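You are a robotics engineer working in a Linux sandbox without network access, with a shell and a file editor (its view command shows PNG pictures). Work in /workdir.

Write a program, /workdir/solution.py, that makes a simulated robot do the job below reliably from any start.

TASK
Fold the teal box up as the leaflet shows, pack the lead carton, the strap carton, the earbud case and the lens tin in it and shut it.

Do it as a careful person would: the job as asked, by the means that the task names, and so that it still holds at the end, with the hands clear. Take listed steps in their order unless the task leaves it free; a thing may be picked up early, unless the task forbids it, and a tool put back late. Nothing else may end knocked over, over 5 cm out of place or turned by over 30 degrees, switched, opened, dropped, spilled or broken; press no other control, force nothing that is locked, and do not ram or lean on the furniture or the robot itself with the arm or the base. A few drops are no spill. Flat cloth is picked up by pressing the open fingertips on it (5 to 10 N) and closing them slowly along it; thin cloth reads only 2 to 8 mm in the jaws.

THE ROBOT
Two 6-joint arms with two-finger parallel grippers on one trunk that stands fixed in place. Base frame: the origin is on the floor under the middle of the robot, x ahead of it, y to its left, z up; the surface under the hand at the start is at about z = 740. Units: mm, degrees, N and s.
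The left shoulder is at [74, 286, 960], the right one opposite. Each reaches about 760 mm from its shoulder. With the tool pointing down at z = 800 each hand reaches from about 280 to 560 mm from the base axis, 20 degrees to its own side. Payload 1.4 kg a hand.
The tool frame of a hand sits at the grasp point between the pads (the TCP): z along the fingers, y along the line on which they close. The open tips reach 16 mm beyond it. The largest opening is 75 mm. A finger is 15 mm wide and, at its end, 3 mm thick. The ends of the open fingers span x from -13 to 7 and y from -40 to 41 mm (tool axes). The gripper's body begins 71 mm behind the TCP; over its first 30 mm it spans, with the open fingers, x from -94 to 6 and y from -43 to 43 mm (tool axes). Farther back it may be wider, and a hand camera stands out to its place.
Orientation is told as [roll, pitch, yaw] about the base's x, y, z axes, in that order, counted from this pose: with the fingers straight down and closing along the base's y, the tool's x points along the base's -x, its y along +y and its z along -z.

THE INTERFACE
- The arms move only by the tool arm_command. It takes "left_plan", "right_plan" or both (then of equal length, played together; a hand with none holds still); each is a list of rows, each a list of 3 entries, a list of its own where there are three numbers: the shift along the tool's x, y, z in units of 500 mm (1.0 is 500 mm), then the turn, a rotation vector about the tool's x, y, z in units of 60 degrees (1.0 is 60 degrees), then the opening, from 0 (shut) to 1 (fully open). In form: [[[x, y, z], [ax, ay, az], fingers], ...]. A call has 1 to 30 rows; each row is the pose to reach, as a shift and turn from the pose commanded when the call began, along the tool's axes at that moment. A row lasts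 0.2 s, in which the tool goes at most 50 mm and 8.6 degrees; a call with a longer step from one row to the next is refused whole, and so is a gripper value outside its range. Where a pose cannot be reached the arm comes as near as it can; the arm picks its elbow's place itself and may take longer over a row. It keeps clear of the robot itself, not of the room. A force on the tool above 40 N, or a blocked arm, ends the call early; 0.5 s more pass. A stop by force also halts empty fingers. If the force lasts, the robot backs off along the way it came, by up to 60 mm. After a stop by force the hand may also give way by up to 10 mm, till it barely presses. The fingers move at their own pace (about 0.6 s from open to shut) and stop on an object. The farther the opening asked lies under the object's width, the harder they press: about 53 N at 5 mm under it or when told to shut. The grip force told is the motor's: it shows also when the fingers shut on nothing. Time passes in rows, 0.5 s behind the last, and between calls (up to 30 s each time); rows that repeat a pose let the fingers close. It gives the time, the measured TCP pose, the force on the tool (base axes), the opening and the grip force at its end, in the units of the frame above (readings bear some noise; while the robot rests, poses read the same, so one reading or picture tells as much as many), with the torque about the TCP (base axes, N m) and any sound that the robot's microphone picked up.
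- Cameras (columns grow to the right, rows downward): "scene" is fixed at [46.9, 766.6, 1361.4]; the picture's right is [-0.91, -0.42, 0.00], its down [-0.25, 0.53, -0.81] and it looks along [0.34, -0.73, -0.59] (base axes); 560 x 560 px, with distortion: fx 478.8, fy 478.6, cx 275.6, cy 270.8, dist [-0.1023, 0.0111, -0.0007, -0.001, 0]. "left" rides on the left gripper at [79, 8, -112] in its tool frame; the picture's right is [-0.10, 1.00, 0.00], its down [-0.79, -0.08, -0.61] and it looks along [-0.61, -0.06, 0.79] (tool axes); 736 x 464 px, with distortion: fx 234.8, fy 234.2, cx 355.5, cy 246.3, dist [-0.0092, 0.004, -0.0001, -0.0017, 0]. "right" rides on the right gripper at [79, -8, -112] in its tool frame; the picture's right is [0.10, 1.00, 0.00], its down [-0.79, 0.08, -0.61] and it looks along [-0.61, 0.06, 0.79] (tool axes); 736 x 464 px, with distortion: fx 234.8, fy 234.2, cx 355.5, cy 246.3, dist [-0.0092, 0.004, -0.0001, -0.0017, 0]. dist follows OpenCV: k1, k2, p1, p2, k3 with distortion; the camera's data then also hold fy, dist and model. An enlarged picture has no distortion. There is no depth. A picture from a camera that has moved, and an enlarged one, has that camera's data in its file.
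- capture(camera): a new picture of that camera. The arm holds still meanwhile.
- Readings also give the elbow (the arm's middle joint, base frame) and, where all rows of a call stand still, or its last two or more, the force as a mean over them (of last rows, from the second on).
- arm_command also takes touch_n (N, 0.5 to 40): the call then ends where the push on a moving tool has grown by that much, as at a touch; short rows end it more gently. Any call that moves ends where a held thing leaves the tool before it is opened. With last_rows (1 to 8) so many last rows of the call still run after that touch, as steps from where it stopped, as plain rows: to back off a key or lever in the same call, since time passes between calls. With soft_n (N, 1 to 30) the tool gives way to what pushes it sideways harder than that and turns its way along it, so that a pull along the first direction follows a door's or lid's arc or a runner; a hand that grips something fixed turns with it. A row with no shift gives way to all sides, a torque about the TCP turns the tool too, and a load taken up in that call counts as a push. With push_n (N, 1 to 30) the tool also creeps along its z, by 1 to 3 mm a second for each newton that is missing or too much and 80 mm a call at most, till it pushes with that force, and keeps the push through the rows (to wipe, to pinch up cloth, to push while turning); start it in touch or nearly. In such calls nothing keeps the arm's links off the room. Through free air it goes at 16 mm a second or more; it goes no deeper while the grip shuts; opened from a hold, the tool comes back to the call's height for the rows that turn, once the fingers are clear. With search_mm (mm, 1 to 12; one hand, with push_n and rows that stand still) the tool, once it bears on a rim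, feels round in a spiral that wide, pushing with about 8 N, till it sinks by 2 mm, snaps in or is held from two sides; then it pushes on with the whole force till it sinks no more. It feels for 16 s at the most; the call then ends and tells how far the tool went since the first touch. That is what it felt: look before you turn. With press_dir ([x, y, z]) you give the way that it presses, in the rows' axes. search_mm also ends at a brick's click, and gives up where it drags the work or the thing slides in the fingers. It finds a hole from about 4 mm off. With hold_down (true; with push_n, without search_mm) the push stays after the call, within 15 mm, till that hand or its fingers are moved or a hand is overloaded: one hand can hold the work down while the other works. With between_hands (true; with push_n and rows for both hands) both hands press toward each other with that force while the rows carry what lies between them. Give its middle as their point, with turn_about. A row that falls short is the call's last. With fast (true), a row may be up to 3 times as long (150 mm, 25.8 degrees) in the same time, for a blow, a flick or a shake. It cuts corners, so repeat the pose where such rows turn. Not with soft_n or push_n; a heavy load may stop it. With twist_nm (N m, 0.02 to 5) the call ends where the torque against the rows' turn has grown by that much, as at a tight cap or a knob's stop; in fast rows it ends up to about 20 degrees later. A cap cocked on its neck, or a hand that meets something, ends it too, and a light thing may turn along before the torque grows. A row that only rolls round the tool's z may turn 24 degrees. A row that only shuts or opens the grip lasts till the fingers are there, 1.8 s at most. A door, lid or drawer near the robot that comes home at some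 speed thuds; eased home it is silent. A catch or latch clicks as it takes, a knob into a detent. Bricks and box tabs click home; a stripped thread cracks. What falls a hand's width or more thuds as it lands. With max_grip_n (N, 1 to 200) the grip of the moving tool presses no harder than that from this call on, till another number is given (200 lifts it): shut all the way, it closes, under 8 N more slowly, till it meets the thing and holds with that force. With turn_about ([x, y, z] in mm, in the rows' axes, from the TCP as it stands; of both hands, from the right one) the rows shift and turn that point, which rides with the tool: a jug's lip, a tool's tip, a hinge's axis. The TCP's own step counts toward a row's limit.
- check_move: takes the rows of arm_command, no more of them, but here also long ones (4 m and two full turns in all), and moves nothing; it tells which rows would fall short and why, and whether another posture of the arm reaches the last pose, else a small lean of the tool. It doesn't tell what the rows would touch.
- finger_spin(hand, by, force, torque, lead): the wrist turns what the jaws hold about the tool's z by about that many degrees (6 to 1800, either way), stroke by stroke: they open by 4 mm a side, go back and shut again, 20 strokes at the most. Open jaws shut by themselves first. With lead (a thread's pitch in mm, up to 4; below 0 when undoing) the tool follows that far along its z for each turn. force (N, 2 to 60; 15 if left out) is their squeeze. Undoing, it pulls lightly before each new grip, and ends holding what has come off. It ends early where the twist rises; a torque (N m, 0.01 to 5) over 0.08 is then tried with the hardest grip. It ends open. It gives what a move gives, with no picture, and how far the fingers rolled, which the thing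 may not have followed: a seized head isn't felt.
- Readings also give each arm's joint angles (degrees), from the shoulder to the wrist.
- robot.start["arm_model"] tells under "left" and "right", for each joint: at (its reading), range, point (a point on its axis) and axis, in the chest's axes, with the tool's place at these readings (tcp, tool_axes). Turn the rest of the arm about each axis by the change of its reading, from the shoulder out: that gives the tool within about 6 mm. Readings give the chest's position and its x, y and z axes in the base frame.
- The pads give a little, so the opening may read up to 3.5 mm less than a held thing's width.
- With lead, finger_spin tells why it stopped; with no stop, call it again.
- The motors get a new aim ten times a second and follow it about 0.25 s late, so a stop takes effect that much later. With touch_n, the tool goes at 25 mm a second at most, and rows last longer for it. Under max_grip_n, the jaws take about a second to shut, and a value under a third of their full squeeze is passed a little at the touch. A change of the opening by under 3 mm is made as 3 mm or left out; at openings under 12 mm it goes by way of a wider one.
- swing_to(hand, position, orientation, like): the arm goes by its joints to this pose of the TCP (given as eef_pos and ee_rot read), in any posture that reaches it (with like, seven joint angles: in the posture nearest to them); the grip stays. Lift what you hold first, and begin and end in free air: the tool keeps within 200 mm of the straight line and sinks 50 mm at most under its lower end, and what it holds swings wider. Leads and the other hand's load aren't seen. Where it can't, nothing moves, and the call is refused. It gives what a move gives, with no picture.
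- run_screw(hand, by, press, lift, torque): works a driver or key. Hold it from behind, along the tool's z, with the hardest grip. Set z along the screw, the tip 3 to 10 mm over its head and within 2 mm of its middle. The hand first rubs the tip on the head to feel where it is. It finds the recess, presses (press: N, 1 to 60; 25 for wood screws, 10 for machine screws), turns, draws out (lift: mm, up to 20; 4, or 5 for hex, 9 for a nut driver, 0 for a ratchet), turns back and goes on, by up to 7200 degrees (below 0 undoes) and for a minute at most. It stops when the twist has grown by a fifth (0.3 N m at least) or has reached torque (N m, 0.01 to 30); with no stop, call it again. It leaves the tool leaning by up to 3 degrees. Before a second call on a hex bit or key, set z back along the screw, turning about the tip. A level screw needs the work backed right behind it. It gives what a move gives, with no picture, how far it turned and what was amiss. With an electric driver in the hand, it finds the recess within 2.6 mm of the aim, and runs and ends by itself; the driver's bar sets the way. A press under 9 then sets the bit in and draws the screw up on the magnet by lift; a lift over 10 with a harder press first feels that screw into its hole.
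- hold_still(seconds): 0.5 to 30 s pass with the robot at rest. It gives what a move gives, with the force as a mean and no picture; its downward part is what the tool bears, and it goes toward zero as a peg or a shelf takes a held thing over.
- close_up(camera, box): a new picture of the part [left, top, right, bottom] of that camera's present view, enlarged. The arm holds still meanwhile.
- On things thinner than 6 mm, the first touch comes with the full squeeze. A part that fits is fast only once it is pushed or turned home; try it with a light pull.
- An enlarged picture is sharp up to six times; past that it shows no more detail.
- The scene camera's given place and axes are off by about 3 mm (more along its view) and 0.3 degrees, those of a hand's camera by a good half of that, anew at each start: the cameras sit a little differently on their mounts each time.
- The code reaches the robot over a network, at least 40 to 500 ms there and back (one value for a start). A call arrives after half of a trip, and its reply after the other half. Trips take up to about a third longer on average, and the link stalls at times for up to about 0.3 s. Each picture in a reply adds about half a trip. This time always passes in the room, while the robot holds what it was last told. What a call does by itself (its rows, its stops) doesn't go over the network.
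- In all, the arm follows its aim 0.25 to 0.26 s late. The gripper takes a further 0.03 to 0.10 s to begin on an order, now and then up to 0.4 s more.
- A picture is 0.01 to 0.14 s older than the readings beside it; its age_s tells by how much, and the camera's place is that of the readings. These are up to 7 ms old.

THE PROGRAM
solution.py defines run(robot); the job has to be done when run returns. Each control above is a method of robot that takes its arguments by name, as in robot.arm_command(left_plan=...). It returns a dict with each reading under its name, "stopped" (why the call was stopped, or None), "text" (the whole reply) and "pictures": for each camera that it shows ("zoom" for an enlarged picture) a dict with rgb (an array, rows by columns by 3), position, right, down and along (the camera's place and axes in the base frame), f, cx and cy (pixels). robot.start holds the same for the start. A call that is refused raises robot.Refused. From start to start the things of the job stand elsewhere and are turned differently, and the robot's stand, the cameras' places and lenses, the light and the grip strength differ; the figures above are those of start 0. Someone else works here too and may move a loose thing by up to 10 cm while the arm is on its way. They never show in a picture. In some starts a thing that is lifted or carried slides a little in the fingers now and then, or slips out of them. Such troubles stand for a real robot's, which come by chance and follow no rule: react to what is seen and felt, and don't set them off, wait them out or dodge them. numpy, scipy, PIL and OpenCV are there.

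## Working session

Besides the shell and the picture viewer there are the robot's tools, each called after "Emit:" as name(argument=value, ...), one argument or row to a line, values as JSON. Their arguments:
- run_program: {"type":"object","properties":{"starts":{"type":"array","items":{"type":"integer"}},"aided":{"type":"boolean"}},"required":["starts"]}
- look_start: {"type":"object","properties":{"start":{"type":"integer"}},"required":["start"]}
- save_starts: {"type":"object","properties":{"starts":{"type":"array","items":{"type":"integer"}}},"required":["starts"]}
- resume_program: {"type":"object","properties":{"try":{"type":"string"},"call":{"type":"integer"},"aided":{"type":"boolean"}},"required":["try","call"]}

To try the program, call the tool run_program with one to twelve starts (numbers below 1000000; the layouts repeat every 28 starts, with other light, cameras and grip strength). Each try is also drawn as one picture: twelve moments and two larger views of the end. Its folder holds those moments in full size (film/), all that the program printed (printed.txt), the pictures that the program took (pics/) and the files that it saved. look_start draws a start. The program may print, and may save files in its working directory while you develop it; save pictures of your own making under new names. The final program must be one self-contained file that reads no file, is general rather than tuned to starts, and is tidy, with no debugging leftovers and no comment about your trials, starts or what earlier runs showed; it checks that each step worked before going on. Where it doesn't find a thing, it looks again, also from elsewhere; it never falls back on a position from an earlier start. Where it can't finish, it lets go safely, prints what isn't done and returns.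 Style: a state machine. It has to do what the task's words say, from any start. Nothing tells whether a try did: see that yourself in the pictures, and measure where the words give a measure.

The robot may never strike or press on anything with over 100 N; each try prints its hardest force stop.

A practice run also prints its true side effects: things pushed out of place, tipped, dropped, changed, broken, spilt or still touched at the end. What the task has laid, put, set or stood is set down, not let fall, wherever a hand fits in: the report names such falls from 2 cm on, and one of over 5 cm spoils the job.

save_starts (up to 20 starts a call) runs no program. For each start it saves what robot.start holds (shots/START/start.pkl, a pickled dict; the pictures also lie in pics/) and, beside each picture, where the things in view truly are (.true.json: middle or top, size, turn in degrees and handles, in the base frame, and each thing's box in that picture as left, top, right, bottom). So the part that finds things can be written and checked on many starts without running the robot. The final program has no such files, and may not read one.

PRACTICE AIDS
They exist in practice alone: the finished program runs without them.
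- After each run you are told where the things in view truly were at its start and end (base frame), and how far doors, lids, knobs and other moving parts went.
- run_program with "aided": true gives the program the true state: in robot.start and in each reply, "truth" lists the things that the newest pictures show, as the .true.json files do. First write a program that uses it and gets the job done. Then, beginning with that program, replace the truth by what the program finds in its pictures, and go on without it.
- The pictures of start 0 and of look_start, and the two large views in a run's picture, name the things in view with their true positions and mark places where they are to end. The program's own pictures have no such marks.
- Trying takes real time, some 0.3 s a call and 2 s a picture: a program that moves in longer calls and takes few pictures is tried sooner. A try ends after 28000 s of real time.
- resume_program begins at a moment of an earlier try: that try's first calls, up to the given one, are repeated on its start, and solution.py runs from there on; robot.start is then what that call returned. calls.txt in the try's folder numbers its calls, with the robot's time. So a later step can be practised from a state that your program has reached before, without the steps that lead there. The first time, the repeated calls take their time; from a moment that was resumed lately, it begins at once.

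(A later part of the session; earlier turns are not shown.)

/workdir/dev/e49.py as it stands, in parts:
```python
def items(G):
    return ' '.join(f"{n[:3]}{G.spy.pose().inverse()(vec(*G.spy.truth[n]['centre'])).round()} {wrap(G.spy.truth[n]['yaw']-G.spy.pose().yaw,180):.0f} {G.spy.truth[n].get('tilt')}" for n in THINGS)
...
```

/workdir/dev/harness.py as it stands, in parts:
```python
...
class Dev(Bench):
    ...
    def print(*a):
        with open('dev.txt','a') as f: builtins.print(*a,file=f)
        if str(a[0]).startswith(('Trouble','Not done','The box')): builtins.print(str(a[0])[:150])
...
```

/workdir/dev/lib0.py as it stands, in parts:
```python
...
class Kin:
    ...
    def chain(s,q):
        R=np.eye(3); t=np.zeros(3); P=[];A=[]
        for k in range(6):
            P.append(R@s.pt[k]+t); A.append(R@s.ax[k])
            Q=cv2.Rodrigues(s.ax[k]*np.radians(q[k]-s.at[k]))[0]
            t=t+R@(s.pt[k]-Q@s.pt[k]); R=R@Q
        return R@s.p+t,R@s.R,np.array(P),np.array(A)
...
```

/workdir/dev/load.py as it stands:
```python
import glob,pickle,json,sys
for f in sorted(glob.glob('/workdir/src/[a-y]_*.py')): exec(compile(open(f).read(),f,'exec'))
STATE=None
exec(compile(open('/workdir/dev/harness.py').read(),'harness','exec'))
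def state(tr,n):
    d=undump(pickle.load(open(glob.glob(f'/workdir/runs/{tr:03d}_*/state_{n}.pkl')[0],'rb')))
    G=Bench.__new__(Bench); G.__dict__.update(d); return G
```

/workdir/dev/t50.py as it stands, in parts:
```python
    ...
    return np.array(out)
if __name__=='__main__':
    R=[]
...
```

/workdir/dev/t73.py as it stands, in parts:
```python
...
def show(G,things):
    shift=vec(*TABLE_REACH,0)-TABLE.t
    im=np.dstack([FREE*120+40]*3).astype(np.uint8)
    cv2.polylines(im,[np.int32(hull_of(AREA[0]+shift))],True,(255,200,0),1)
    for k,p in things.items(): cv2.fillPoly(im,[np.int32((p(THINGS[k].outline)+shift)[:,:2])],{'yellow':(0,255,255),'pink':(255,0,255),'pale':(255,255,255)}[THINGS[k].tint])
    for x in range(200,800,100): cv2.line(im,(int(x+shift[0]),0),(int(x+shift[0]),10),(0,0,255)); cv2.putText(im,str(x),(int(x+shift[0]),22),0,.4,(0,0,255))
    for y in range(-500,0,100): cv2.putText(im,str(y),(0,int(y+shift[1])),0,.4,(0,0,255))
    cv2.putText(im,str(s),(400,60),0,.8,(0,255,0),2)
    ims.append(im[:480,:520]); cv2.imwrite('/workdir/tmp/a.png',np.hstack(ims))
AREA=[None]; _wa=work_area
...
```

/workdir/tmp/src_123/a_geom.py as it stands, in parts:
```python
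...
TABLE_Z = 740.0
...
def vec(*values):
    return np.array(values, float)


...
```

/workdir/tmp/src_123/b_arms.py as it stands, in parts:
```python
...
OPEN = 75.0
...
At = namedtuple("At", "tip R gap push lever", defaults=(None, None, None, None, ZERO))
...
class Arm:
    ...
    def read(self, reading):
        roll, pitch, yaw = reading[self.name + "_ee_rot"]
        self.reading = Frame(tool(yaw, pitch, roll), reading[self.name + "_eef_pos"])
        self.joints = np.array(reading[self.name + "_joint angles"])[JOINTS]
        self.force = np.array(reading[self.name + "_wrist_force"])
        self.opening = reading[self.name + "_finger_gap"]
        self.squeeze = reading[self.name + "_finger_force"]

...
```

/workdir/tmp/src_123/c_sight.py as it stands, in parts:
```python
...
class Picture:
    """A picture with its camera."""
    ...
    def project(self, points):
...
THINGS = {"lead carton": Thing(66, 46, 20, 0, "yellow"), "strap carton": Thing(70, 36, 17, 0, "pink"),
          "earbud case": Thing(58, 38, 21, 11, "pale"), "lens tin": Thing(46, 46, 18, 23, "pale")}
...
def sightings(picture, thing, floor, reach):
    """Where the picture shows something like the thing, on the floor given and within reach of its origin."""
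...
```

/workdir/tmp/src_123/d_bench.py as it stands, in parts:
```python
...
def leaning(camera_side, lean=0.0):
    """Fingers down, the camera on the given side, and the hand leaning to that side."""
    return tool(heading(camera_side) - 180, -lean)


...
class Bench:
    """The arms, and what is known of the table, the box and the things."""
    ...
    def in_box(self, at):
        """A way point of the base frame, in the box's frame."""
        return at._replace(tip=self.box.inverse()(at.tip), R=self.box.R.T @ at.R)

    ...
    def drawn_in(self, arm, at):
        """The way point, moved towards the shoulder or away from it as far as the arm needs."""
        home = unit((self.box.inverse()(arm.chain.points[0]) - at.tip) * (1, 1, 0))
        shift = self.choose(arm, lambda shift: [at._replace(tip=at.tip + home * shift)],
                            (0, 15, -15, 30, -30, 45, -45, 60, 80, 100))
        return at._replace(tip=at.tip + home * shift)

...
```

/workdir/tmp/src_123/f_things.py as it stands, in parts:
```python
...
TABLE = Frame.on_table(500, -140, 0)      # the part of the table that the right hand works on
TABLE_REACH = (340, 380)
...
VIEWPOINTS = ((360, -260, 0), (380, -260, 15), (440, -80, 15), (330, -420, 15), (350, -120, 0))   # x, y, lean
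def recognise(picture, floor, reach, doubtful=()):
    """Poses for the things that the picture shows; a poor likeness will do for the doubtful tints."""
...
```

Emit:
run_program(
  starts=[96,97,98,99,100,101,102,103,104,105,106,107],
)

```text
start 96: the program ran to its end; ended at 2158 s after 855 calls; force stops 0; side effects: none; picture: runs/123_start96/film.png
truly, at the start (base frame, mm): teal box middle [436.0, 150.0, 741.0], turned -14.0 degrees; lead carton middle [489.0, -225.0, 750.0], turned -101.0 degrees; teal box inside top [436.0, 152.0, 743.0], turned -14.0 degrees; strap carton middle [325.0, -96.0, 748.0], turned -114.0 degrees; earbud case middle [497.0, -125.0, 750.0], turned -131.0 degrees; lens tin middle [342.0, -189.0, 749.0], turned -72.0 degrees; teal box inner wall middle [395.0, -7.0, 741.0], turned to -0.0 degrees (shut 90.0, open 0.0); teal box left front ear middle [291.0, 81.0, 741.0], turned to -0.0 degrees (shut 90.0, open 0.0); teal box wall top middle [403.0, 21.0, 741.0], turned to -0.0 degrees (shut 90.0, open 0.0); teal box left side middle [317.0, 181.0, 741.0], turned to 0.0 degrees (shut 90.0, open 0.0); teal box front wall middle [410.0, 50.0, 741.0], turned to -0.0 degrees (shut 90.0, open 0.0); teal box right front ear middle [529.0, 20.0, 741.0], turned to -0.0 degrees (shut 90.0, open 0.0); teal box left back ear middle [342.0, 280.0, 741.0], turned to 0.0 degrees (shut 90.0, open 0.0); yellow lead middle [387.0, -435.0, 742.0]; small yellow plug middle [507.0, -411.0, 744.0], turned -90.0 degrees; teal box back wall middle [462.0, 250.0, 741.0], turned to -0.0 degrees (shut 90.0, open 0.0)
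truly, at the end (base frame, mm): teal box middle [425.0, -50.0, 741.0], turned -2.0 degrees; lead carton middle [469.0, -78.0, 753.0], turned -1.0 degrees; teal box inside top [425.0, -48.0, 743.0], turned -2.0 degrees; strap carton middle [383.0, -79.0, 751.0], turned 177.0 degrees; earbud case middle [385.0, -20.0, 753.0], turned 180.0 degrees; lens tin middle [470.0, -19.0, 752.0], turned 79.0 degrees
truly, parts that move: teal box inner wall turns from 90 (shut) to 0 (open) degrees: -0 at the start, -0.2 to 109 on the way, 90.2 at the end; teal box left front ear turns from 90 (shut) to 0 (open) degrees: -0 at the start, -45.9 to 151.5 on the way, 89.6 at the end; teal box wall top turns from 90 (shut) to 0 (open) degrees: -0 at the start, -0.2 to 96.7 on the way, 89.1 at the end; teal box left side turns from 90 (shut) to 0 (open) degrees: 0 at the start, 0 to 153.5 on the way, 89.7 at the end; teal box front wall turns from 90 (shut) to 0 (open) degrees: -0 at the start, -2.7 to 90.5 on the way, 89.5 at the end; teal box right front ear turns from 90 (shut) to 0 (open) degrees: -0 at the start, -53.4 to 151.2 on the way, 89.6 at the end; teal box left back ear turns from 90 (shut) to 0 (open) degrees: 0 at the start, -46.2 to 151.2 on the way, 89.5 at the end; teal box back wall turns from 90 (shut) to 0 (open) degrees: -0 at the start, -3.1 to 90.5 on the way, 87.7 at the end
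The box is folded, packed and shut.

start 97: the program ran to its end; ended at 1440 s after 540 calls; force stops 0; side effects: none; picture: runs/123_start97/film.png
truly, at the start (base frame, mm): teal box middle [408.0, 222.0, 741.0], turned -2.0 degrees; lead carton middle [307.0, 8.0, 752.0], turned 44.0 degrees; teal box inside top [409.0, 224.0, 743.0], turned -2.0 degrees; strap carton middle [447.0, -49.0, 748.0], turned 55.0 degrees; earbud case middle [327.0, -90.0, 750.0], turned 180.0 degrees; lens tin middle [569.0, -43.0, 749.0], turned 65.0 degrees; teal box left side middle [285.0, 227.0, 741.0], turned to 0.0 degrees (shut 90.0, open 0.0); teal box left back ear middle [290.0, 330.0, 741.0], turned to 0.0 degrees (shut 90.0, open 0.0); teal box left front ear middle [281.0, 125.0, 741.0], turned to -0.0 degrees (shut 90.0, open 0.0); teal box back wall middle [413.0, 325.0, 741.0], turned to 0.0 degrees (shut 90.0, open 0.0); teal box front wall middle [404.0, 119.0, 741.0], turned to -0.0 degrees (shut 90.0, open 0.0); teal box inner wall middle [401.0, 60.0, 741.0], turned to 0.0 degrees (shut 90.0, open 0.0); teal box wall top middle [403.0, 89.0, 741.0], turned to 0.0 degrees (shut 90.0, open 0.0); teal box left lid wing middle [305.0, 431.0, 741.0], turned to 0.0 degrees (shut 90.0, open 0.0); teal box lid middle [417.0, 423.0, 741.0], turned to 0.0 degrees (shut 90.0, open 0.0); teal box right side middle [532.0, 217.0, 741.0], turned to -0.0 degrees (shut 90.0, open 0.0)
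truly, at the end (base frame, mm): teal box middle [384.0, 8.0, 742.0], turned -8.0 degrees; lead carton middle [361.0, -260.0, 750.0], turned -1.0 degrees; teal box inside top [384.0, 10.0, 743.0], turned -8.0 degrees; strap carton middle [448.0, -255.0, 748.0], turned -2.0 degrees; earbud case middle [287.0, -249.0, 750.0], turned 178.0 degrees; lens tin middle [520.0, -258.0, 749.0], turned 126.0 degrees
truly, parts that move: teal box left side turns from 90 (shut) to 0 (open) degrees: 0 at the start, 0 to 149.6 on the way, 87.6 at the end; teal box left back ear turns from 90 (shut) to 0 (open) degrees: 0 at the start, -32.3 to 151.4 on the way, 88.9 at the end; teal box left front ear turns from 90 (shut) to 0 (open) degrees: -0 at the start, -31.9 to 151.2 on the way, 89.2 at the end; teal box back wall turns from 90 (shut) to 0 (open) degrees: 0 at the start, -2 to 1.6 on the way, -0 at the end; teal box front wall turns from 90 (shut) to 0 (open) degrees: -0 at the start, -2.1 to 90.3 on the way, 40.1 at the end; teal box inner wall turns from 90 (shut) to 0 (open) degrees: 0 at the start, 0 to 42.6 on the way, 32.9 at the end; teal box wall top turns from 90 (shut) to 0 (open) degrees: 0 at the start, -0.2 to 18.1 on the way, 7.3 at the end; teal box left lid wing turns from 90 (shut) to 0 (open) degrees: 0 at the start, 0 to 0.2 on the way, 0.2 at the end
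Trouble in 'lock the front wall': the right hand cannot reach the place.
Trouble in 'lock the front wall': the right hand cannot reach the place.
Trouble in 'lock the front wall': the right hand cannot reach the place.
Trouble in 'lock the front wall': the right hand cannot reach the place.
Trouble in 'lock the front wall': the right hand cannot reach the place.
Trouble in 'lock the front wall': the right hand cannot reach the place.
Trouble in 'lock the front wall': the right hand cannot reach the place.
Trouble in 'lock the front wall': the right hand cannot reach the place.
Not done: lock the front wall, crease the back wall, raise the back wall, fold the near wing, fold the far wing, fold the flap, pack the things, shut the lid.

start 98: the program ran to its end; ended at 2305 s after 818 calls; force stops 0; side effects: none; picture: runs/123_start98/film.png
truly, at the start (base frame, mm): teal box middle [552.0, 134.0, 741.0], turned 28.0 degrees; lead carton middle [452.0, -122.0, 750.0], turned 84.0 degrees; teal box inside top [551.0, 135.0, 743.0], turned 28.0 degrees; strap carton middle [648.0, -208.0, 748.0], turned 71.0 degrees; earbud case middle [765.0, -116.0, 750.0], turned 33.0 degrees; lens tin middle [535.0, -136.0, 749.0], turned 38.0 degrees; teal box left back ear middle [395.0, 165.0, 741.0], turned to 0.0 degrees (shut 90.0, open 0.0); teal box left side middle [444.0, 75.0, 741.0], turned to 0.0 degrees (shut 90.0, open 0.0); teal box left lid wing middle [356.0, 260.0, 741.0], turned to 0.0 degrees (shut 90.0, open 0.0); teal box left front ear middle [493.0, -15.0, 741.0], turned to -0.0 degrees (shut 90.0, open 0.0); teal box back wall middle [503.0, 225.0, 741.0], turned to -0.0 degrees (shut 90.0, open 0.0); teal box lid middle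 [456.0, 311.0, 741.0], turned to -0.0 degrees (shut 90.0, open 0.0); yellow lead middle [487.0, -435.0, 742.0]; teal box front wall middle [601.0, 43.0, 741.0], turned to -0.0 degrees (shut 90.0, open 0.0); teal box lid flap middle [412.0, 393.0, 741.0], turned to 0.0 degrees (shut 90.0, open 0.0); small yellow plug middle [607.0, -411.0, 744.0], turned -90.0 degrees
truly, at the end (base frame, mm): teal box middle [438.0, -55.0, 741.0], turned 1.0 degrees; lead carton middle [475.0, -84.0, 753.0], turned 2.0 degrees; teal box inside top [438.0, -53.0, 743.0], turned 1.0 degrees; strap carton middle [397.0, -88.0, 751.0], turned -177.0 degrees; earbud case middle [402.0, -32.0, 753.0], turned 1.0 degrees; lens tin middle [479.0, -25.0, 752.0], turned -148.0 degrees
truly, parts that move: teal box left back ear turns from 90 (shut) to 0 (open) degrees: 0 at the start, -71.5 to 153.4 on the way, 89.5 at the end; teal box left side turns from 90 (shut) to 0 (open) degrees: 0 at the start, 0 to 161.1 on the way, 89.8 at the end; teal box left lid wing turns from 90 (shut) to 0 (open) degrees: 0 at the start, 0 to 150.1 on the way, 88.4 at the end; teal box left front ear turns from 90 (shut) to 0 (open) degrees: -0 at the start, -71.3 to 151.4 on the way, 89.6 at the end; teal box back wall turns from 90 (shut) to 0 (open) degrees: -0 at the start, -10.3 to 90.5 on the way, 87.7 at the end; teal box lid turns from 90 (shut) to 0 (open) degrees: -0 at the start, -0.6 to 94.9 on the way, 94.9 at the end; teal box front wall turns from 90 (shut) to 0 (open) degrees: -0 at the start, -4 to 90.6 on the way, 89.5 at the end; teal box lid flap turns from 90 (shut) to 0 (open) degrees: 0 at the start, -7.9 to 101.6 on the way, 84.8 at the end
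Trouble in 'fold the near side wall': the lead carton is no longer where it was.
The box is folded, packed and shut.

start 99: the program ran to its end; ended at 2935 s after 1295 calls; force stops 0; side effects: none; picture: runs/123_start99/film.png
truly, at the start (base frame, mm): teal box middle [503.0, 228.0, 741.0], turned -13.0 degrees; lead carton middle [417.0, -166.0, 750.0], turned 10.0 degrees; teal box inside top [504.0, 229.0, 743.0], turned -13.0 degrees; strap carton middle [390.0, -9.0, 748.0], turned 159.0 degrees; earbud case middle [631.0, -14.0, 750.0], turned -103.0 degrees; lens tin middle [504.0, -85.0, 749.0], turned 103.0 degrees; teal box left front ear middle [360.0, 155.0, 741.0], turned to -0.0 degrees (shut 90.0, open 0.0); teal box left side middle [383.0, 255.0, 741.0], turned to 0.0 degrees (shut 90.0, open 0.0); teal box wall top middle [474.0, 98.0, 741.0], turned to -0.0 degrees (shut 90.0, open 0.0); teal box front wall middle [480.0, 127.0, 741.0], turned to -0.0 degrees (shut 90.0, open 0.0); yellow lead middle [437.0, -335.0, 742.0]; teal box inner wall middle [467.0, 69.0, 741.0], turned to -0.0 degrees (shut 90.0, open 0.0); teal box left back ear middle [406.0, 355.0, 741.0], turned to 0.0 degrees (shut 90.0, open 0.0); small yellow plug middle [557.0, -311.0, 744.0], turned -90.0 degrees; teal box back wall middle [526.0, 328.0, 741.0], turned to -0.0 degrees (shut 90.0, open 0.0); large yellow plug middle [558.0, -359.0, 744.0], turned -90.0 degrees
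truly, at the end (base frame, mm): teal box middle [432.0, -31.0, 741.0], turned 0.0 degrees; lead carton middle [469.0, -54.0, 753.0], turned -1.0 degrees; teal box inside top [432.0, -30.0, 743.0], turned 0.0 degrees; strap carton middle [392.0, -57.0, 751.0], turned 179.0 degrees; earbud case middle [552.0, -234.0, 750.0], turned -180.0 degrees; lens tin middle [495.0, -232.0, 749.0], turned 162.0 degrees
truly, parts that move: teal box left front ear turns from 90 (shut) to 0 (open) degrees: -0 at the start, -27.8 to 151.4 on the way, 89.6 at the end; teal box left side turns from 90 (shut) to 0 (open) degrees: 0 at the start, 0 to 148.2 on the way, 89.2 at the end; teal box wall top turns from 90 (shut) to 0 (open) degrees: -0 at the start, -0.2 to 88.9 on the way, 87.4 at the end; teal box front wall turns from 90 (shut) to 0 (open) degrees: -0 at the start, -1.3 to 90.6 on the way, 89.5 at the end; teal box inner wall turns from 90 (shut) to 0 (open) degrees: -0 at the start, -0.5 to 123.6 on the way, 91.8 at the end; teal box left back ear turns from 90 (shut) to 0 (open) degrees: 0 at the start, -27.8 to 150 on the way, 88 at the end; teal box back wall turns from 90 (shut) to 0 (open) degrees: -0 at the start, -3.3 to 90.5 on the way, 32.7 at the end; teal box right front ear turns from 90 (shut) to 0 (open) degrees: -0 at the start, -31 to 152.3 on the way, 89.6 at the end
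Trouble in 'pack the things': nowhere to be seen: earbud case, lens tin.
Trouble in 'pack the things': nowhere to be seen: earbud case, lens tin.
Trouble in 'pack the things': nowhere to be seen: earbud case, lens tin.
Trouble in 'pack the things': nowhere to be seen: earbud case, lens tin.
Trouble in 'pack the things': nowhere to be seen: earbud case, lens tin.
Trouble in 'pack the things': nowhere to be seen: earbud case, lens tin.
Trouble in 'pack the things': nowhere to be seen: earbud case, lens tin.
Trouble in 'pack the things': nowhere to be seen: earbud case, lens tin.
Not done: pack the things, shut the lid.

start 100: the program ran to its end; ended at 2140 s after 742 calls; force stops 0; side effects: none; picture: runs/123_start100/film.png
truly, at the start (base frame, mm): teal box middle [389.0, 210.0, 742.0], turned 11.0 degrees; lead carton middle [424.0, -203.0, 750.0], turned 160.0 degrees; teal box inside top [389.0, 212.0, 743.0], turned 11.0 degrees; strap carton middle [587.0, 56.0, 748.0], turned -97.0 degrees; earbud case middle [383.0, -83.0, 750.0], turned 99.0 degrees; lens tin middle [317.0, -201.0, 749.0], turned -45.0 degrees; teal box left side middle [268.0, 186.0, 742.0], turned to -0.0 degrees (shut 90.0, open 0.0); teal box back wall middle [369.0, 311.0, 742.0], turned to -0.1 degrees (shut 90.0, open 0.0); teal box left back ear middle [248.0, 286.0, 742.0], turned to -0.0 degrees (shut 90.0, open 0.0); teal box front wall middle [409.0, 109.0, 742.0], turned to 0.0 degrees (shut 90.0, open 0.0); teal box left front ear middle [289.0, 85.0, 742.0], turned to -0.0 degrees (shut 90.0, open 0.0); teal box wall top middle [415.0, 79.0, 742.0], turned to -0.0 degrees (shut 90.0, open 0.0); teal box right side middle [510.0, 234.0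, 742.0], turned to -0.0 degrees (shut 90.0, open 0.0); teal box inner wall middle [421.0, 50.0, 742.0], turned to 0.0 degrees (shut 90.0, open 0.0); yellow lead middle [387.0, -435.0, 742.0]; teal box lid middle [349.0, 407.0, 741.0], turned to 0.1 degrees (shut 90.0, open 0.0)
truly, at the end (base frame, mm): teal box middle [498.0, -73.0, 743.0], turned 9.0 degrees; lead carton middle [295.0, -315.0, 750.0], turned 179.0 degrees; teal box inside top [497.0, -71.0, 745.0], turned 9.0 degrees; strap carton middle [430.0, -244.0, 748.0], turned 179.0 degrees; earbud case middle [350.0, -245.0, 750.0], turned -2.0 degrees; lens tin middle [286.0, -246.0, 749.0], turned 45.0 degrees
truly, parts that move: teal box left side turns from 90 (shut) to 0 (open) degrees: -0 at the start, -0 to 150.4 on the way, 75.1 at the end; teal box back wall turns from 90 (shut) to 0 (open) degrees: -0.1 at the start, -2.1 to 90.7 on the way, 36 at the end; teal box left back ear turns from 90 (shut) to 0 (open) degrees: -0 at the start, -35.8 to 151.1 on the way, 89 at the end; teal box front wall turns from 90 (shut) to 0 (open) degrees: 0 at the start, -2.2 to 90.7 on the way, 89.4 at the end; teal box left front ear turns from 90 (shut) to 0 (open) degrees: -0 at the start, -40.4 to 0.1 on the way, -36.2 at the end; teal box wall top turns from 90 (shut) to 0 (open) degrees: -0 at the start, -0.2 to 91.4 on the way, 84.1 at the end; teal box right side turns from 90 (shut) to 0 (open) degrees: -0 at the start, -0 to 151.1 on the way, 90 at the end; teal box inner wall turns from 90 (shut) to 0 (open) degrees: 0 at the start, 0 to 130.5 on the way, 95.1 at the end
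Trouble in 'turn the near front ear in': the right hand has not got the card between its pads.
Trouble in 'lock the front wall': the right hand cannot reach the place.
Trouble in 'fold the near wing': the left hand has not got the card between its pads.
Trouble in 'fold the near wing': the right hand cannot reach the place.
Trouble in 'fold the near wing': the right hand cannot reach the place.
Trouble in 'fold the near wing': the right hand cannot reach the place.
Trouble in 'fold the near wing': the right hand cannot reach the place.
Trouble in 'fold the near wing': the right hand cannot reach the place.
Trouble in 'fold the near wing': the right hand cannot reach the place.
Trouble in 'fold the near wing': the right hand cannot reach the place.
Not done: fold the near wing, fold the far wing, fold the flap, pack the things, shut the lid.

start 101: the program ran to its end; ended at 1918 s after 771 calls; force stops 0; side effects: none; picture: runs/123_start101/film.png
truly, at the start (base frame, mm): teal box middle [465.0, 149.0, 741.0], turned 31.0 degrees; lead carton middle [382.0, -224.0, 750.0], turned -108.0 degrees; teal box inside top [464.0, 151.0, 743.0], turned 31.0 degrees; strap carton middle [477.0, -112.0, 748.0], turned 139.0 degrees; earbud case middle [574.0, -110.0, 750.0], turned 10.0 degrees; lens tin middle [650.0, -168.0, 749.0], turned -102.0 degrees; teal box left side middle [359.0, 86.0, 741.0], turned to 0.0 degrees (shut 90.0, open 0.0); teal box left back ear middle [307.0, 175.0, 741.0], turned to 0.0 degrees (shut 90.0, open 0.0); teal box left front ear middle [411.0, -2.0, 741.0], turned to -0.0 degrees (shut 90.0, open 0.0); teal box back wall middle [412.0, 238.0, 741.0], turned to -0.0 degrees (shut 90.0, open 0.0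); teal box left lid wing middle [264.0, 268.0, 741.0], turned to 0.0 degrees (shut 90.0, open 0.0); teal box front wall middle [517.0, 60.0, 741.0], turned to -0.0 degrees (shut 90.0, open 0.0); teal box wall top middle [533.0, 35.0, 741.0], turned to -0.0 degrees (shut 90.0, open 0.0); teal box lid middle [362.0, 322.0, 741.0], turned to -0.0 degrees (shut 90.0, open 0.0); teal box inner wall middle [548.0, 9.0, 741.0], turned to -0.0 degrees (shut 90.0, open 0.0); yellow lead middle [437.0, -485.0, 742.0]
truly, at the end (base frame, mm): teal box middle [429.0, -46.0, 741.0], turned 1.0 degrees; lead carton middle [468.0, -72.0, 753.0], turned 180.0 degrees; teal box inside top [429.0, -44.0, 743.0], turned 1.0 degrees; strap carton middle [382.0, -77.0, 751.0], turned -179.0 degrees; earbud case middle [391.0, -20.0, 753.0], turned 0.0 degrees
truly, parts that move: teal box left side turns from 90 (shut) to 0 (open) degrees: 0 at the start, 0 to 161.3 on the way, 89.9 at the end; teal box left back ear turns from 90 (shut) to 0 (open) degrees: 0 at the start, -77.4 to 151.4 on the way, 89.5 at the end; teal box left front ear turns from 90 (shut) to 0 (open) degrees: -0 at the start, -77.4 to 151.2 on the way, 89.6 at the end; teal box back wall turns from 90 (shut) to 0 (open) degrees: -0 at the start, -8 to 90.5 on the way, 87.7 at the end; teal box left lid wing turns from 90 (shut) to 0 (open) degrees: 0 at the start, 0 to 151 on the way, 88.3 at the end; teal box front wall turns from 90 (shut) to 0 (open) degrees: -0 at the start, -1.9 to 90.6 on the way, 89.5 at the end; teal box wall top turns from 90 (shut) to 0 (open) degrees: -0 at the start, -0.2 to 87.6 on the way, 83.9 at the end; teal box lid turns from 90 (shut) to 0 (open) degrees: -0 at the start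, -0.5 to 94.9 on the way, 94.9 at the end
The box is folded, packed and shut.

start 102: the program ran to its end; ended at 2275 s after 844 calls; force stops 1, the hardest at 40 N; side effects: none; picture: runs/123_start102/film.png
truly, at the start (base frame, mm): teal box middle [454.0, 106.0, 742.0], turned 170.0 degrees; lead carton middle [364.0, -331.0, 750.0], turned 145.0 degrees; teal box inside top [454.0, 105.0, 743.0], turned 170.0 degrees; strap carton middle [256.0, -303.0, 748.0], turned 67.0 degrees; earbud case middle [546.0, -336.0, 750.0], turned 54.0 degrees; lens tin middle [556.0, -248.0, 749.0], turned 50.0 degrees; teal box right back ear middle [315.0, 28.0, 742.0], turned to -0.0 degrees (shut 90.0, open 0.0); teal box right side middle [333.0, 128.0, 742.0], turned to -0.0 degrees (shut 90.0, open 0.0); teal box right lid wing middle [308.0, -75.0, 741.0], turned to -0.0 degrees (shut 90.0, open 0.0); teal box lid flap middle [402.0, -184.0, 741.0], turned to -0.0 degrees (shut 90.0, open 0.0); teal box back wall middle [436.0, 5.0, 742.0], turned to -0.1 degrees (shut 90.0, open 0.0); teal box right front ear middle [352.0, 229.0, 742.0], turned to -0.0 degrees (shut 90.0, open 0.0); teal box lid middle [419.0, -92.0, 741.0], turned to 0.1 degrees (shut 90.0, open 0.0); yellow lead middle [337.0, -485.0, 742.0]; small yellow plug middle [457.0, -461.0, 744.0], turned -90.0 degrees; teal box front wall middle [473.0, 208.0, 742.0], turned to 0.0 degrees (shut 90.0, open 0.0)
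truly, at the end (base frame, mm): teal box middle [422.0, -32.0, 741.0], turned 1.0 degrees; lead carton middle [467.0, -58.0, 753.0], turned -179.0 degrees; teal box inside top [422.0, -30.0, 743.0], turned 1.0 degrees; strap carton middle [380.0, -62.0, 751.0], turned 1.0 degrees; earbud case middle [387.0, -4.0, 753.0], turned 1.0 degrees; lens tin middle [467.0, 2.0, 752.0], turned 111.0 degrees
truly, parts that move: teal box right back ear turns from 90 (shut) to 0 (open) degrees: -0 at the start, -27.8 to 151.1 on the way, 89.5 at the end; teal box right side turns from 90 (shut) to 0 (open) degrees: -0 at the start, -0 to 148.3 on the way, 89.7 at the end; teal box right lid wing turns from 90 (shut) to 0 (open) degrees: -0 at the start, -1.4 to 150.6 on the way, 88.6 at the end; teal box lid flap turns from 90 (shut) to 0 (open) degrees: -0 at the start, -9.2 to 102 on the way, 84.8 at the end; teal box back wall turns from 90 (shut) to 0 (open) degrees: -0.1 at the start, -7.2 to 90.5 on the way, 87.7 at the end; teal box right front ear turns from 90 (shut) to 0 (open) degrees: -0 at the start, -27.8 to 152.4 on the way, 89.6 at the end; teal box lid turns from 90 (shut) to 0 (open) degrees: 0.1 at the start, -0.8 to 94.9 on the way, 94.9 at the end; teal box front wall turns from 90 (shut) to 0 (open) degrees: 0 at the start, -1.2 to 90.6 on the way, 89.5 at the end
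Trouble in 'fold the near side wall': a move ended early: stopped in row 2 (left hand): the force on the tool passed its limit at 40 N (the readings are from after the stop); the commanded pose is now the measured one.
The box is folded, packed and shut.

start 103: the program ran to its end; ended at 1562 s after 568 calls; force stops 0; side effects: none; picture: runs/123_start103/film.png
truly, at the start (base frame, mm): teal box middle [423.0, 229.0, 741.0], turned 1.0 degrees; lead carton middle [386.0, -80.0, 750.0], turned 45.0 degrees; teal box inside top [423.0, 231.0, 743.0], turned 1.0 degrees; strap carton middle [631.0, -160.0, 748.0], turned -58.0 degrees; earbud case middle [598.0, -39.0, 750.0], turned -107.0 degrees; lens tin middle [547.0, -162.0, 749.0], turned -83.0 degrees; teal box left side middle [299.0, 227.0, 741.0], turned to -0.0 degrees (shut 90.0, open 0.0); teal box left front ear middle [302.0, 124.0, 741.0], turned to -0.0 degrees (shut 90.0, open 0.0); teal box front wall middle [425.0, 126.0, 741.0], turned to -0.0 degrees (shut 90.0, open 0.0); teal box wall top middle [425.0, 96.0, 741.0], turned to -0.0 degrees (shut 90.0, open 0.0); teal box inner wall middle [426.0, 66.0, 741.0], turned to -0.0 degrees (shut 90.0, open 0.0); yellow lead middle [437.0, -385.0, 742.0]; teal box left back ear middle [298.0, 329.0, 741.0], turned to 0.0 degrees (shut 90.0, open 0.0); teal box back wall middle [421.0, 332.0, 741.0], turned to -0.0 degrees (shut 90.0, open 0.0); teal box right side middle [546.0, 231.0, 741.0], turned to 0.0 degrees (shut 90.0, open 0.0); teal box right front ear middle [548.0, 129.0, 741.0], turned to -0.0 degrees (shut 90.0, open 0.0)
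truly, at the end (base frame, mm): teal box middle [396.0, 18.0, 742.0], turned -11.0 degrees; lead carton middle [343.0, -244.0, 750.0], turned -2.0 degrees; teal box inside top [397.0, 20.0, 743.0], turned -11.0 degrees; strap carton middle [486.0, -251.0, 748.0], turned 178.0 degrees; earbud case middle [560.0, -254.0, 750.0], turned 178.0 degrees; lens tin middle [409.0, -256.0, 749.0], turned -52.0 degrees
truly, parts that move: teal box left side turns from 90 (shut) to 0 (open) degrees: -0 at the start, -0 to 157.9 on the way, 87.8 at the end; teal box left front ear turns from 90 (shut) to 0 (open) degrees: -0 at the start, -59.8 to 151.6 on the way, 89.5 at the end; teal box front wall turns from 90 (shut) to 0 (open) degrees: -0 at the start, -2.3 to 90.5 on the way, 46 at the end; teal box wall top turns from 90 (shut) to 0 (open) degrees: -0 at the start, -0.1 to 27.3 on the way, 13.5 at the end; teal box inner wall turns from 90 (shut) to 0 (open) degrees: -0 at the start, -0.1 to 45.8 on the way, 24.9 at the end; teal box left back ear turns from 90 (shut) to 0 (open) degrees: 0 at the start, -60 to 151.6 on the way, 88.6 at the end; teal box back wall turns from 90 (shut) to 0 (open) degrees: -0 at the start, -7.4 to 2.7 on the way, -0 at the end; teal box right side turns from 90 (shut) to 0 (open) degrees: 0 at the start, 0 to 148.7 on the way, 86.9 at the end
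Trouble in 'lock the front wall': the right hand cannot reach the place.
Trouble in 'lock the front wall': the right hand cannot reach the place.
Trouble in 'lock the front wall': the right hand cannot reach the place.
Trouble in 'lock the front wall': the right hand cannot reach the place.
Trouble in 'lock the front wall': the right hand cannot reach the place.
Trouble in 'lock the front wall': the right hand cannot reach the place.
Trouble in 'lock the front wall': the right hand cannot reach the place.
Trouble in 'lock the front wall': the right hand cannot reach the place.
Not done: lock the front wall, crease the back wall, raise the back wall, fold the near wing, fold the far wing, fold the flap, pack the things, shut the lid.

start 104: the program ran to its end; ended at 9497 s after 4812 calls; force stops 0; side effects: none; picture: runs/123_start104/film.png
truly, at the start (base frame, mm): teal box middle [411.0, 226.0, 741.0], turned 19.0 degrees; lead carton middle [393.0, -41.0, 750.0], turned 77.0 degrees; teal box inside top [410.0, 228.0, 743.0], turned 19.0 degrees; strap carton middle [267.0, -40.0, 748.0], turned -106.0 degrees; earbud case middle [511.0, -18.0, 750.0], turned 95.0 degrees; lens tin middle [330.0, -183.0, 749.0], turned 6.0 degrees; teal box left side middle [294.0, 187.0, 741.0], turned to 0.0 degrees (shut 90.0, open 0.0); teal box left front ear middle [327.0, 90.0, 741.0], turned to -0.0 degrees (shut 90.0, open 0.0); teal box front wall middle [444.0, 129.0, 741.0], turned to -0.0 degrees (shut 90.0, open 0.0); teal box wall top middle [454.0, 100.0, 741.0], turned to -0.0 degrees (shut 90.0, open 0.0); teal box left back ear middle [261.0, 284.0, 741.0], turned to 0.0 degrees (shut 90.0, open 0.0); teal box inner wall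 middle [463.0, 73.0, 741.0], turned to -0.0 degrees (shut 90.0, open 0.0); teal box back wall middle [377.0, 324.0, 741.0], turned to -0.0 degrees (shut 90.0, open 0.0); teal box right side middle [527.0, 266.0, 741.0], turned to 0.0 degrees (shut 90.0, open 0.0); teal box right front ear middle [560.0, 169.0, 741.0], turned to -0.0 degrees (shut 90.0, open 0.0); teal box right back ear middle [494.0, 363.0, 741.0], turned to 0.0 degrees (shut 90.0, open 0.0)
truly, at the end (base frame, mm): teal box middle [434.0, -32.0, 741.0], turned 0.0 degrees; lead carton middle [607.0, -238.0, 750.0], turned 0.0 degrees; teal box inside top [434.0, -31.0, 743.0], turned 0.0 degrees; strap carton middle [531.0, -235.0, 748.0], turned 180.0 degrees; earbud case middle [544.0, -302.0, 750.0], turned -1.0 degrees; lens tin middle [473.0, -243.0, 749.0], turned 64.0 degrees
truly, parts that move: teal box left side turns from 90 (shut) to 0 (open) degrees: 0 at the start, 0 to 149.7 on the way, 89.1 at the end; teal box left front ear turns from 90 (shut) to 0 (open) degrees: -0 at the start, -32.5 to 151.1 on the way, 89.6 at the end; teal box front wall turns from 90 (shut) to 0 (open) degrees: -0 at the start, -1.6 to 90.6 on the way, 89.5 at the end; teal box wall top turns from 90 (shut) to 0 (open) degrees: -0 at the start, -0.2 to 88 on the way, 85.9 at the end; teal box left back ear turns from 90 (shut) to 0 (open) degrees: 0 at the start, -32.9 to 150.8 on the way, 88.6 at the end; teal box inner wall turns from 90 (shut) to 0 (open) degrees: -0 at the start, -0.1 to 130.7 on the way, 93.3 at the end; teal box back wall turns from 90 (shut) to 0 (open) degrees: -0 at the start, -1.2 to 90.5 on the way, 31.8 at the end; teal box right side turns from 90 (shut) to 0 (open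) degrees: 0 at the start, 0 to 147.6 on the way, 89.1 at the end
Trouble in 'pack the things': not all things are in the box.
Trouble in 'pack the things': not all things are in the box.
Trouble in 'pack the things': not all things are in the box.
Trouble in 'pack the things': not all things are in the box.
Trouble in 'pack the things': not all things are in the box.
Trouble in 'pack the things': not all things are in the box.
Trouble in 'pack the things': not all things are in the box.
Trouble in 'pack the things': not all things are in the box.
Not done: pack the things, shut the lid.

start 105: the program ran to its end; ended at 2405 s after 935 calls; force stops 0; side effects: none; picture: runs/123_start105/film.png
truly, at the start (base frame, mm): teal box middle [425.0, 74.0, 742.0], turned -12.0 degrees; lead carton middle [290.0, -280.0, 750.0], turned 10.0 degrees; teal box inside top [426.0, 76.0, 743.0], turned -12.0 degrees; strap carton middle [261.0, -156.0, 748.0], turned -124.0 degrees; earbud case middle [482.0, -197.0, 750.0], turned -115.0 degrees; lens tin middle [395.0, -191.0, 749.0], turned 164.0 degrees; teal box left front ear middle [284.0, -2.0, 742.0], turned to -0.0 degrees (shut 90.0, open 0.0); teal box left side middle [305.0, 98.0, 742.0], turned to -0.0 degrees (shut 90.0, open 0.0); teal box inner wall middle [393.0, -85.0, 742.0], turned to 0.0 degrees (shut 90.0, open 0.0); teal box wall top middle [399.0, -57.0, 742.0], turned to -0.0 degrees (shut 90.0, open 0.0); teal box front wall middle [405.0, -27.0, 742.0], turned to 0.0 degrees (shut 90.0, open 0.0); teal box left back ear middle [325.0, 199.0, 742.0], turned to -0.0 degrees (shut 90.0, open 0.0); teal box back wall middle [446.0, 175.0, 742.0], turned to -0.1 degrees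 (shut 90.0, open 0.0); teal box right front ear middle [526.0, -51.0, 742.0], turned to -0.0 degrees (shut 90.0, open 0.0); teal box left lid wing middle [356.0, 297.0, 741.0], turned to -0.0 degrees (shut 90.0, open 0.0); teal box right side middle [546.0, 49.0, 742.0], turned to -0.0 degrees (shut 90.0, open 0.0)
truly, at the end (base frame, mm): teal box middle [420.0, -75.0, 741.0], turned 0.0 degrees; lead carton middle [463.0, -106.0, 753.0], turned 0.0 degrees; teal box inside top [420.0, -73.0, 743.0], turned 0.0 degrees; strap carton middle [378.0, -106.0, 751.0], turned -178.0 degrees; earbud case middle [377.0, -48.0, 753.0], turned -180.0 degrees; lens tin middle [464.0, -43.0, 752.0], turned 1.0 degrees
truly, parts that move: teal box left front ear turns from 90 (shut) to 0 (open) degrees: -0 at the start, -30.1 to 151 on the way, 89.6 at the end; teal box left side turns from 90 (shut) to 0 (open) degrees: -0 at the start, -0 to 149.1 on the way, 89.8 at the end; teal box inner wall turns from 90 (shut) to 0 (open) degrees: 0 at the start, 0 to 124.5 on the way, 93.1 at the end; teal box wall top turns from 90 (shut) to 0 (open) degrees: -0 at the start, -0.2 to 88.1 on the way, 86.1 at the end; teal box front wall turns from 90 (shut) to 0 (open) degrees: 0 at the start, -3.3 to 90.6 on the way, 89.5 at the end; teal box left back ear turns from 90 (shut) to 0 (open) degrees: -0 at the start, -30.4 to 150.6 on the way, 89.5 at the end; teal box back wall turns from 90 (shut) to 0 (open) degrees: -0.1 at the start, -2.4 to 90.5 on the way, 87.8 at the end; teal box right front ear turns from 90 (shut) to 0 (open) degrees: -0 at the start, -73.7 to 151.8 on the way, 89.6 at the end
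Trouble in 'fold the near side wall': the earbud case is no longer where it was.
The box is folded, packed and shut.

start 106: the program ran to its end; ended at 2037 s after 841 calls; force stops 0; side effects: none; picture: runs/123_start106/film.png
truly, at the start (base frame, mm): teal box middle [392.0, 174.0, 741.0], turned -23.0 degrees; lead carton middle [337.0, -11.0, 753.0], turned -56.0 degrees; teal box inside top [393.0, 175.0, 743.0], turned -23.0 degrees; strap carton middle [495.0, -51.0, 748.0], turned -72.0 degrees; earbud case middle [593.0, -161.0, 750.0], turned 179.0 degrees; lens tin middle [449.0, -156.0, 749.0], turned 119.0 degrees; teal box front wall middle [352.0, 79.0, 741.0], turned to -0.0 degrees (shut 90.0, open 0.0); teal box wall top middle [340.0, 51.0, 741.0], turned to -0.0 degrees (shut 90.0, open 0.0); teal box inner wall middle [329.0, 24.0, 741.0], turned to -0.0 degrees (shut 90.0, open 0.0); teal box left front ear middle [239.0, 127.0, 742.0], turned to -0.0 degrees (shut 90.0, open 0.0); teal box left side middle [279.0, 222.0, 741.0], turned to -0.0 degrees (shut 90.0, open 0.0); teal box right front ear middle [465.0, 31.0, 742.0], turned to -0.0 degrees (shut 90.0, open 0.0); teal box right side middle [506.0, 125.0, 741.0], turned to -0.0 degrees (shut 90.0, open 0.0); teal box back wall middle [433.0, 269.0, 741.0], turned to 0.0 degrees (shut 90.0, open 0.0); teal box left back ear middle [319.0, 316.0, 741.0], turned to 0.0 degrees (shut 90.0, open 0.0); teal box right back ear middle [546.0, 220.0, 741.0], turned to 0.0 degrees (shut 90.0, open 0.0)
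truly, at the end (base frame, mm): teal box middle [429.0, -77.0, 741.0], turned -3.0 degrees; lead carton middle [474.0, -109.0, 753.0], turned -3.0 degrees; strap carton middle [387.0, -107.0, 751.0], turned -3.0 degrees; earbud case middle [390.0, -47.0, 753.0], turned 177.0 degrees; lens tin middle [476.0, -46.0, 752.0], turned -67.0 degrees
truly, parts that move: teal box front wall turns from 90 (shut) to 0 (open) degrees: -0 at the start, -1 to 90.6 on the way, 89.5 at the end; teal box wall top turns from 90 (shut) to 0 (open) degrees: -0 at the start, -0.2 to 87.8 on the way, 85.6 at the end; teal box inner wall turns from 90 (shut) to 0 (open) degrees: -0 at the start, -0.1 to 129.9 on the way, 93.6 at the end; teal box left front ear turns from 90 (shut) to 0 (open) degrees: -0 at the start, -41.4 to 150.9 on the way, 89.6 at the end; teal box left side turns from 90 (shut) to 0 (open) degrees: -0 at the start, -0 to 152.2 on the way, 89.8 at the end; teal box right front ear turns from 90 (shut) to 0 (open) degrees: -0 at the start, -20.9 to 152.9 on the way, 89.6 at the end; teal box right side turns from 90 (shut) to 0 (open) degrees: -0 at the start, -0 to 145.6 on the way, 89.1 at the end; teal box back wall turns from 90 (shut) to 0 (open) degrees: 0 at the start, -1.8 to 90.5 on the way, 87.7 at the end
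The box is folded, packed and shut.

start 107: the program ran to its end; ended at 1952 s after 767 calls; force stops 0; side effects: none; picture: runs/123_start107/film.png
truly, at the start (base frame, mm): teal box middle [429.0, 115.0, 741.0], turned 12.0 degrees; lead carton middle [562.0, -315.0, 750.0], turned -177.0 degrees; teal box inside top [429.0, 117.0, 743.0], turned 12.0 degrees; strap carton middle [545.0, -232.0, 748.0], turned -99.0 degrees; earbud case middle [680.0, -118.0, 750.0], turned 106.0 degrees; lens tin middle [376.0, -247.0, 749.0], turned 146.0 degrees; teal box left side middle [308.0, 89.0, 741.0], turned to -0.0 degrees (shut 90.0, open 0.0); teal box left front ear middle [330.0, -11.0, 741.0], turned to -0.0 degrees (shut 90.0, open 0.0); yellow lead middle [437.0, -535.0, 742.0]; teal box left back ear middle [287.0, 189.0, 741.0], turned to 0.0 degrees (shut 90.0, open 0.0); teal box front wall middle [451.0, 14.0, 741.0], turned to -0.0 degrees (shut 90.0, open 0.0); teal box wall top middle [457.0, -15.0, 741.0], turned to -0.0 degrees (shut 90.0, open 0.0); teal box back wall middle [407.0, 216.0, 741.0], turned to -0.0 degrees (shut 90.0, open 0.0); teal box inner wall middle [463.0, -44.0, 741.0], turned to -0.0 degrees (shut 90.0, open 0.0); teal box left lid wing middle [276.0, 291.0, 741.0], turned to 0.0 degrees (shut 90.0, open 0.0); large yellow plug middle [558.0, -559.0, 744.0], turned -90.0 degrees
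truly, at the end (base frame, mm): teal box middle [421.0, -26.0, 741.0], turned 1.0 degrees; lead carton middle [466.0, -52.0, 753.0], turned -179.0 degrees; teal box inside top [421.0, -24.0, 743.0], turned 1.0 degrees; strap carton middle [379.0, -56.0, 751.0], turned 3.0 degrees; earbud case middle [386.0, 2.0, 753.0], turned 2.0 degrees; lens tin middle [463.0, 10.0, 752.0], turned -142.0 degrees
truly, parts that move: teal box left side turns from 90 (shut) to 0 (open) degrees: -0 at the start, -0 to 153.7 on the way, 89.7 at the end; teal box left front ear turns from 90 (shut) to 0 (open) degrees: -0 at the start, -46.3 to 151.2 on the way, 89.6 at the end; teal box left back ear turns from 90 (shut) to 0 (open) degrees: 0 at the start, -46.6 to 151.3 on the way, 89.5 at the end; teal box front wall turns from 90 (shut) to 0 (open) degrees: -0 at the start, -2.1 to 90.6 on the way, 89.5 at the end; teal box wall top turns from 90 (shut) to 0 (open) degrees: -0 at the start, -0.2 to 87.6 on the way, 85.4 at the end; teal box back wall turns from 90 (shut) to 0 (open) degrees: -0 at the start, -3.5 to 90.5 on the way, 87.8 at the end; teal box inner wall turns from 90 (shut) to 0 (open) degrees: -0 at the start, -0.1 to 133.5 on the way, 93.9 at the end; teal box left lid wing turns from 90 (shut) to 0 (open) degrees: 0 at the start, 0 to 151.1 on the way, 88.1 at the end
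The box is folded, packed and shut.
```

```bash
cd /workdir; for s in 97 103 100; do echo "-- $s"; tail -22 runs/123_start$s/calls.txt | awk '{printf "%s:%s ",$1,$4}'; echo; ls runs/123_start$s/pics | grep png | sort -n | tail -7 | tr '\n' ' '; echo; done; python3 - <<'EOF'
exec(open('/workdir/dev/load.py').read())
class Fake: start=pickle.load(open('/workdir/shots/0/start.pkl','rb')); Refused=KeyError
G=Bench(Fake); arm=G.right
for x,y,lean in VIEWPOINTS:
    at = At(vec(x, y, TABLE_Z + 245), leaning(arm.chain.points[0] - vec(x, y, 0), lean), OPEN)
    try: print(x,y,lean,G.drawn_in(arm,G.in_box(at)).tip)
    except Trouble as t: print(x,y,lean,t)
EOF
```

```text
-- 97
519:close_up 520:arm_command 521:swing_to 522:arm_command 523:swing_to 524:capture 525:close_up 526:arm_command 527:arm_command 528:capture 529:arm_command 530:close_up 531:arm_command 532:swing_to 533:arm_command 534:swing_to 535:capture 536:close_up 537:arm_command 538:arm_command 539:capture 540:arm_command 
573_scene.png 574_zoom.png 577_right.png 579_zoom.png 584_scene.png 585_zoom.png 588_right.png 
-- 103
547:close_up 548:arm_command 549:swing_to 550:arm_command 551:swing_to 552:capture 553:close_up 554:arm_command 555:arm_command 556:capture 557:arm_command 558:close_up 559:arm_command 560:swing_to 561:arm_command 562:swing_to 563:capture 564:close_up 565:arm_command 566:arm_command 567:capture 568:arm_command 
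601_scene.png 602_zoom.png 605_right.png 607_zoom.png 612_scene.png 613_zoom.png 616_right.png 
-- 100
721:close_up 722:arm_command 723:swing_to 724:arm_command 725:swing_to 726:capture 727:close_up 728:arm_command 729:arm_command 730:capture 731:arm_command 732:close_up 733:arm_command 734:swing_to 735:arm_command 736:swing_to 737:capture 738:close_up 739:arm_command 740:arm_command 741:capture 742:arm_command 
779_scene.png 780_zoom.png 783_right.png 785_zoom.png 790_scene.png 791_zoom.png 794_right.png 
360 -260 0 [ 345.1 -262.   245. ]
380 -260 15 [ 380. -260.  245.]
440 -80 15 [427.  -87.5 245. ]
330 -420 15 [ 330. -420.  245.]
350 -120 0 [ 299.  -151.6  245. ]
```

```bash
cd /workdir && cat > dev/t74.py <<'EOF'
"""python3 dev/t74.py run:start:pic ... : sightings in pictures"""
exec(open('/workdir/dev/load.py').read())
import os
def pic(run,start,name):
    p=glob.glob(f'/workdir/runs/{int(run):03d}_start{start}/pics/{name}_*.png')[0]
    j=json.load(open(p[:-4]+'.json')); j['rgb']=cv2.imread(p)[...,::-1].copy()
    return Picture(j)
if __name__=='__main__':
  ims=[]
  for a in sys.argv[1:]:
    P=pic(*a.split(':')); im=P.rgb[...,::-1].copy()
    seen=sorted(((s.likeness,name,s.pose) for name in THINGS for s in sightings(P,THINGS[name],TABLE,TABLE_REACH)),key=lambda e:-e[0])
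    print(a,[f'{n[:4]} {l:.2f} {p.t[0]:.0f},{p.t[1]:.0f}' for l,n,p in seen if l>.55])
    note=lambda *a:None
    for n,p in recognise(P,TABLE,TABLE_REACH).items():
        q=P.project(p(THINGS[n].outline+W*THINGS[n].height)); cv2.polylines(im,[np.int32(q)],True,(0,0,255),1); cv2.putText(im,n[:4],tuple(np.int32(q[0])),0,.4,(0,0,255))
    cv2.putText(im,a,(4,16),0,.55,(0,255,255),2); ims.append(cv2.resize(im,(int(im.shape[1]*520/im.shape[0]),520)))
  rows=[[]]
  for im in ims:
    if sum(i.shape[1] for i in rows[-1])+im.shape[1]>1660: rows.append([])
    rows[-1].append(im)
  rows=[np.hstack(r) for r in rows]; W_=max(r.shape[1] for r in rows)
  cv2.imwrite('/workdir/tmp/a.png',np.vstack([np.pad(r,((0,0),(0,W_-r.shape[1]),(0,0))) for r in rows]))
EOF
ls runs/123_start99/pics | grep png | sort -n | tail -14 | tr '\n' ' '; python3 dev/t74.py 123:97:579 123:103:607 123:100:785
```

```text
1316_scene.png 1317_zoom.png 1320_right.png 1324_right.png 1325_right.png 1329_zoom.png 1332_right.png 1335_right.png 1338_right.png 1341_right.png 1344_right.png 1352_scene.png 1353_zoom.png 1356_right.png 123:97:579 ['earb 0.98 291,-243', 'lens 0.95 521,-251', 'lens 0.81 286,-246', 'earb 0.75 518,-246', 'lead 0.63 364,-261', 'lead 0.63 364,-261', 'earb 0.61 621,-396']
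123:103:607 ['earb 0.98 561,-250', 'lens 0.95 412,-251', 'stra 0.83 489,-250', 'stra 0.83 489,-250', 'lens 0.78 567,-253', 'earb 0.76 417,-243', 'lead 0.74 346,-248', 'lead 0.74 346,-248']
123:100:785 ['earb 0.99 356,-246', 'lead 0.97 303,-319', 'lead 0.97 303,-319', 'lens 0.96 293,-244', 'lens 0.78 358,-248', 'earb 0.72 299,-240', 'stra 0.71 438,-248', 'stra 0.71 438,-248', 'earb 0.59 640,-452']
```

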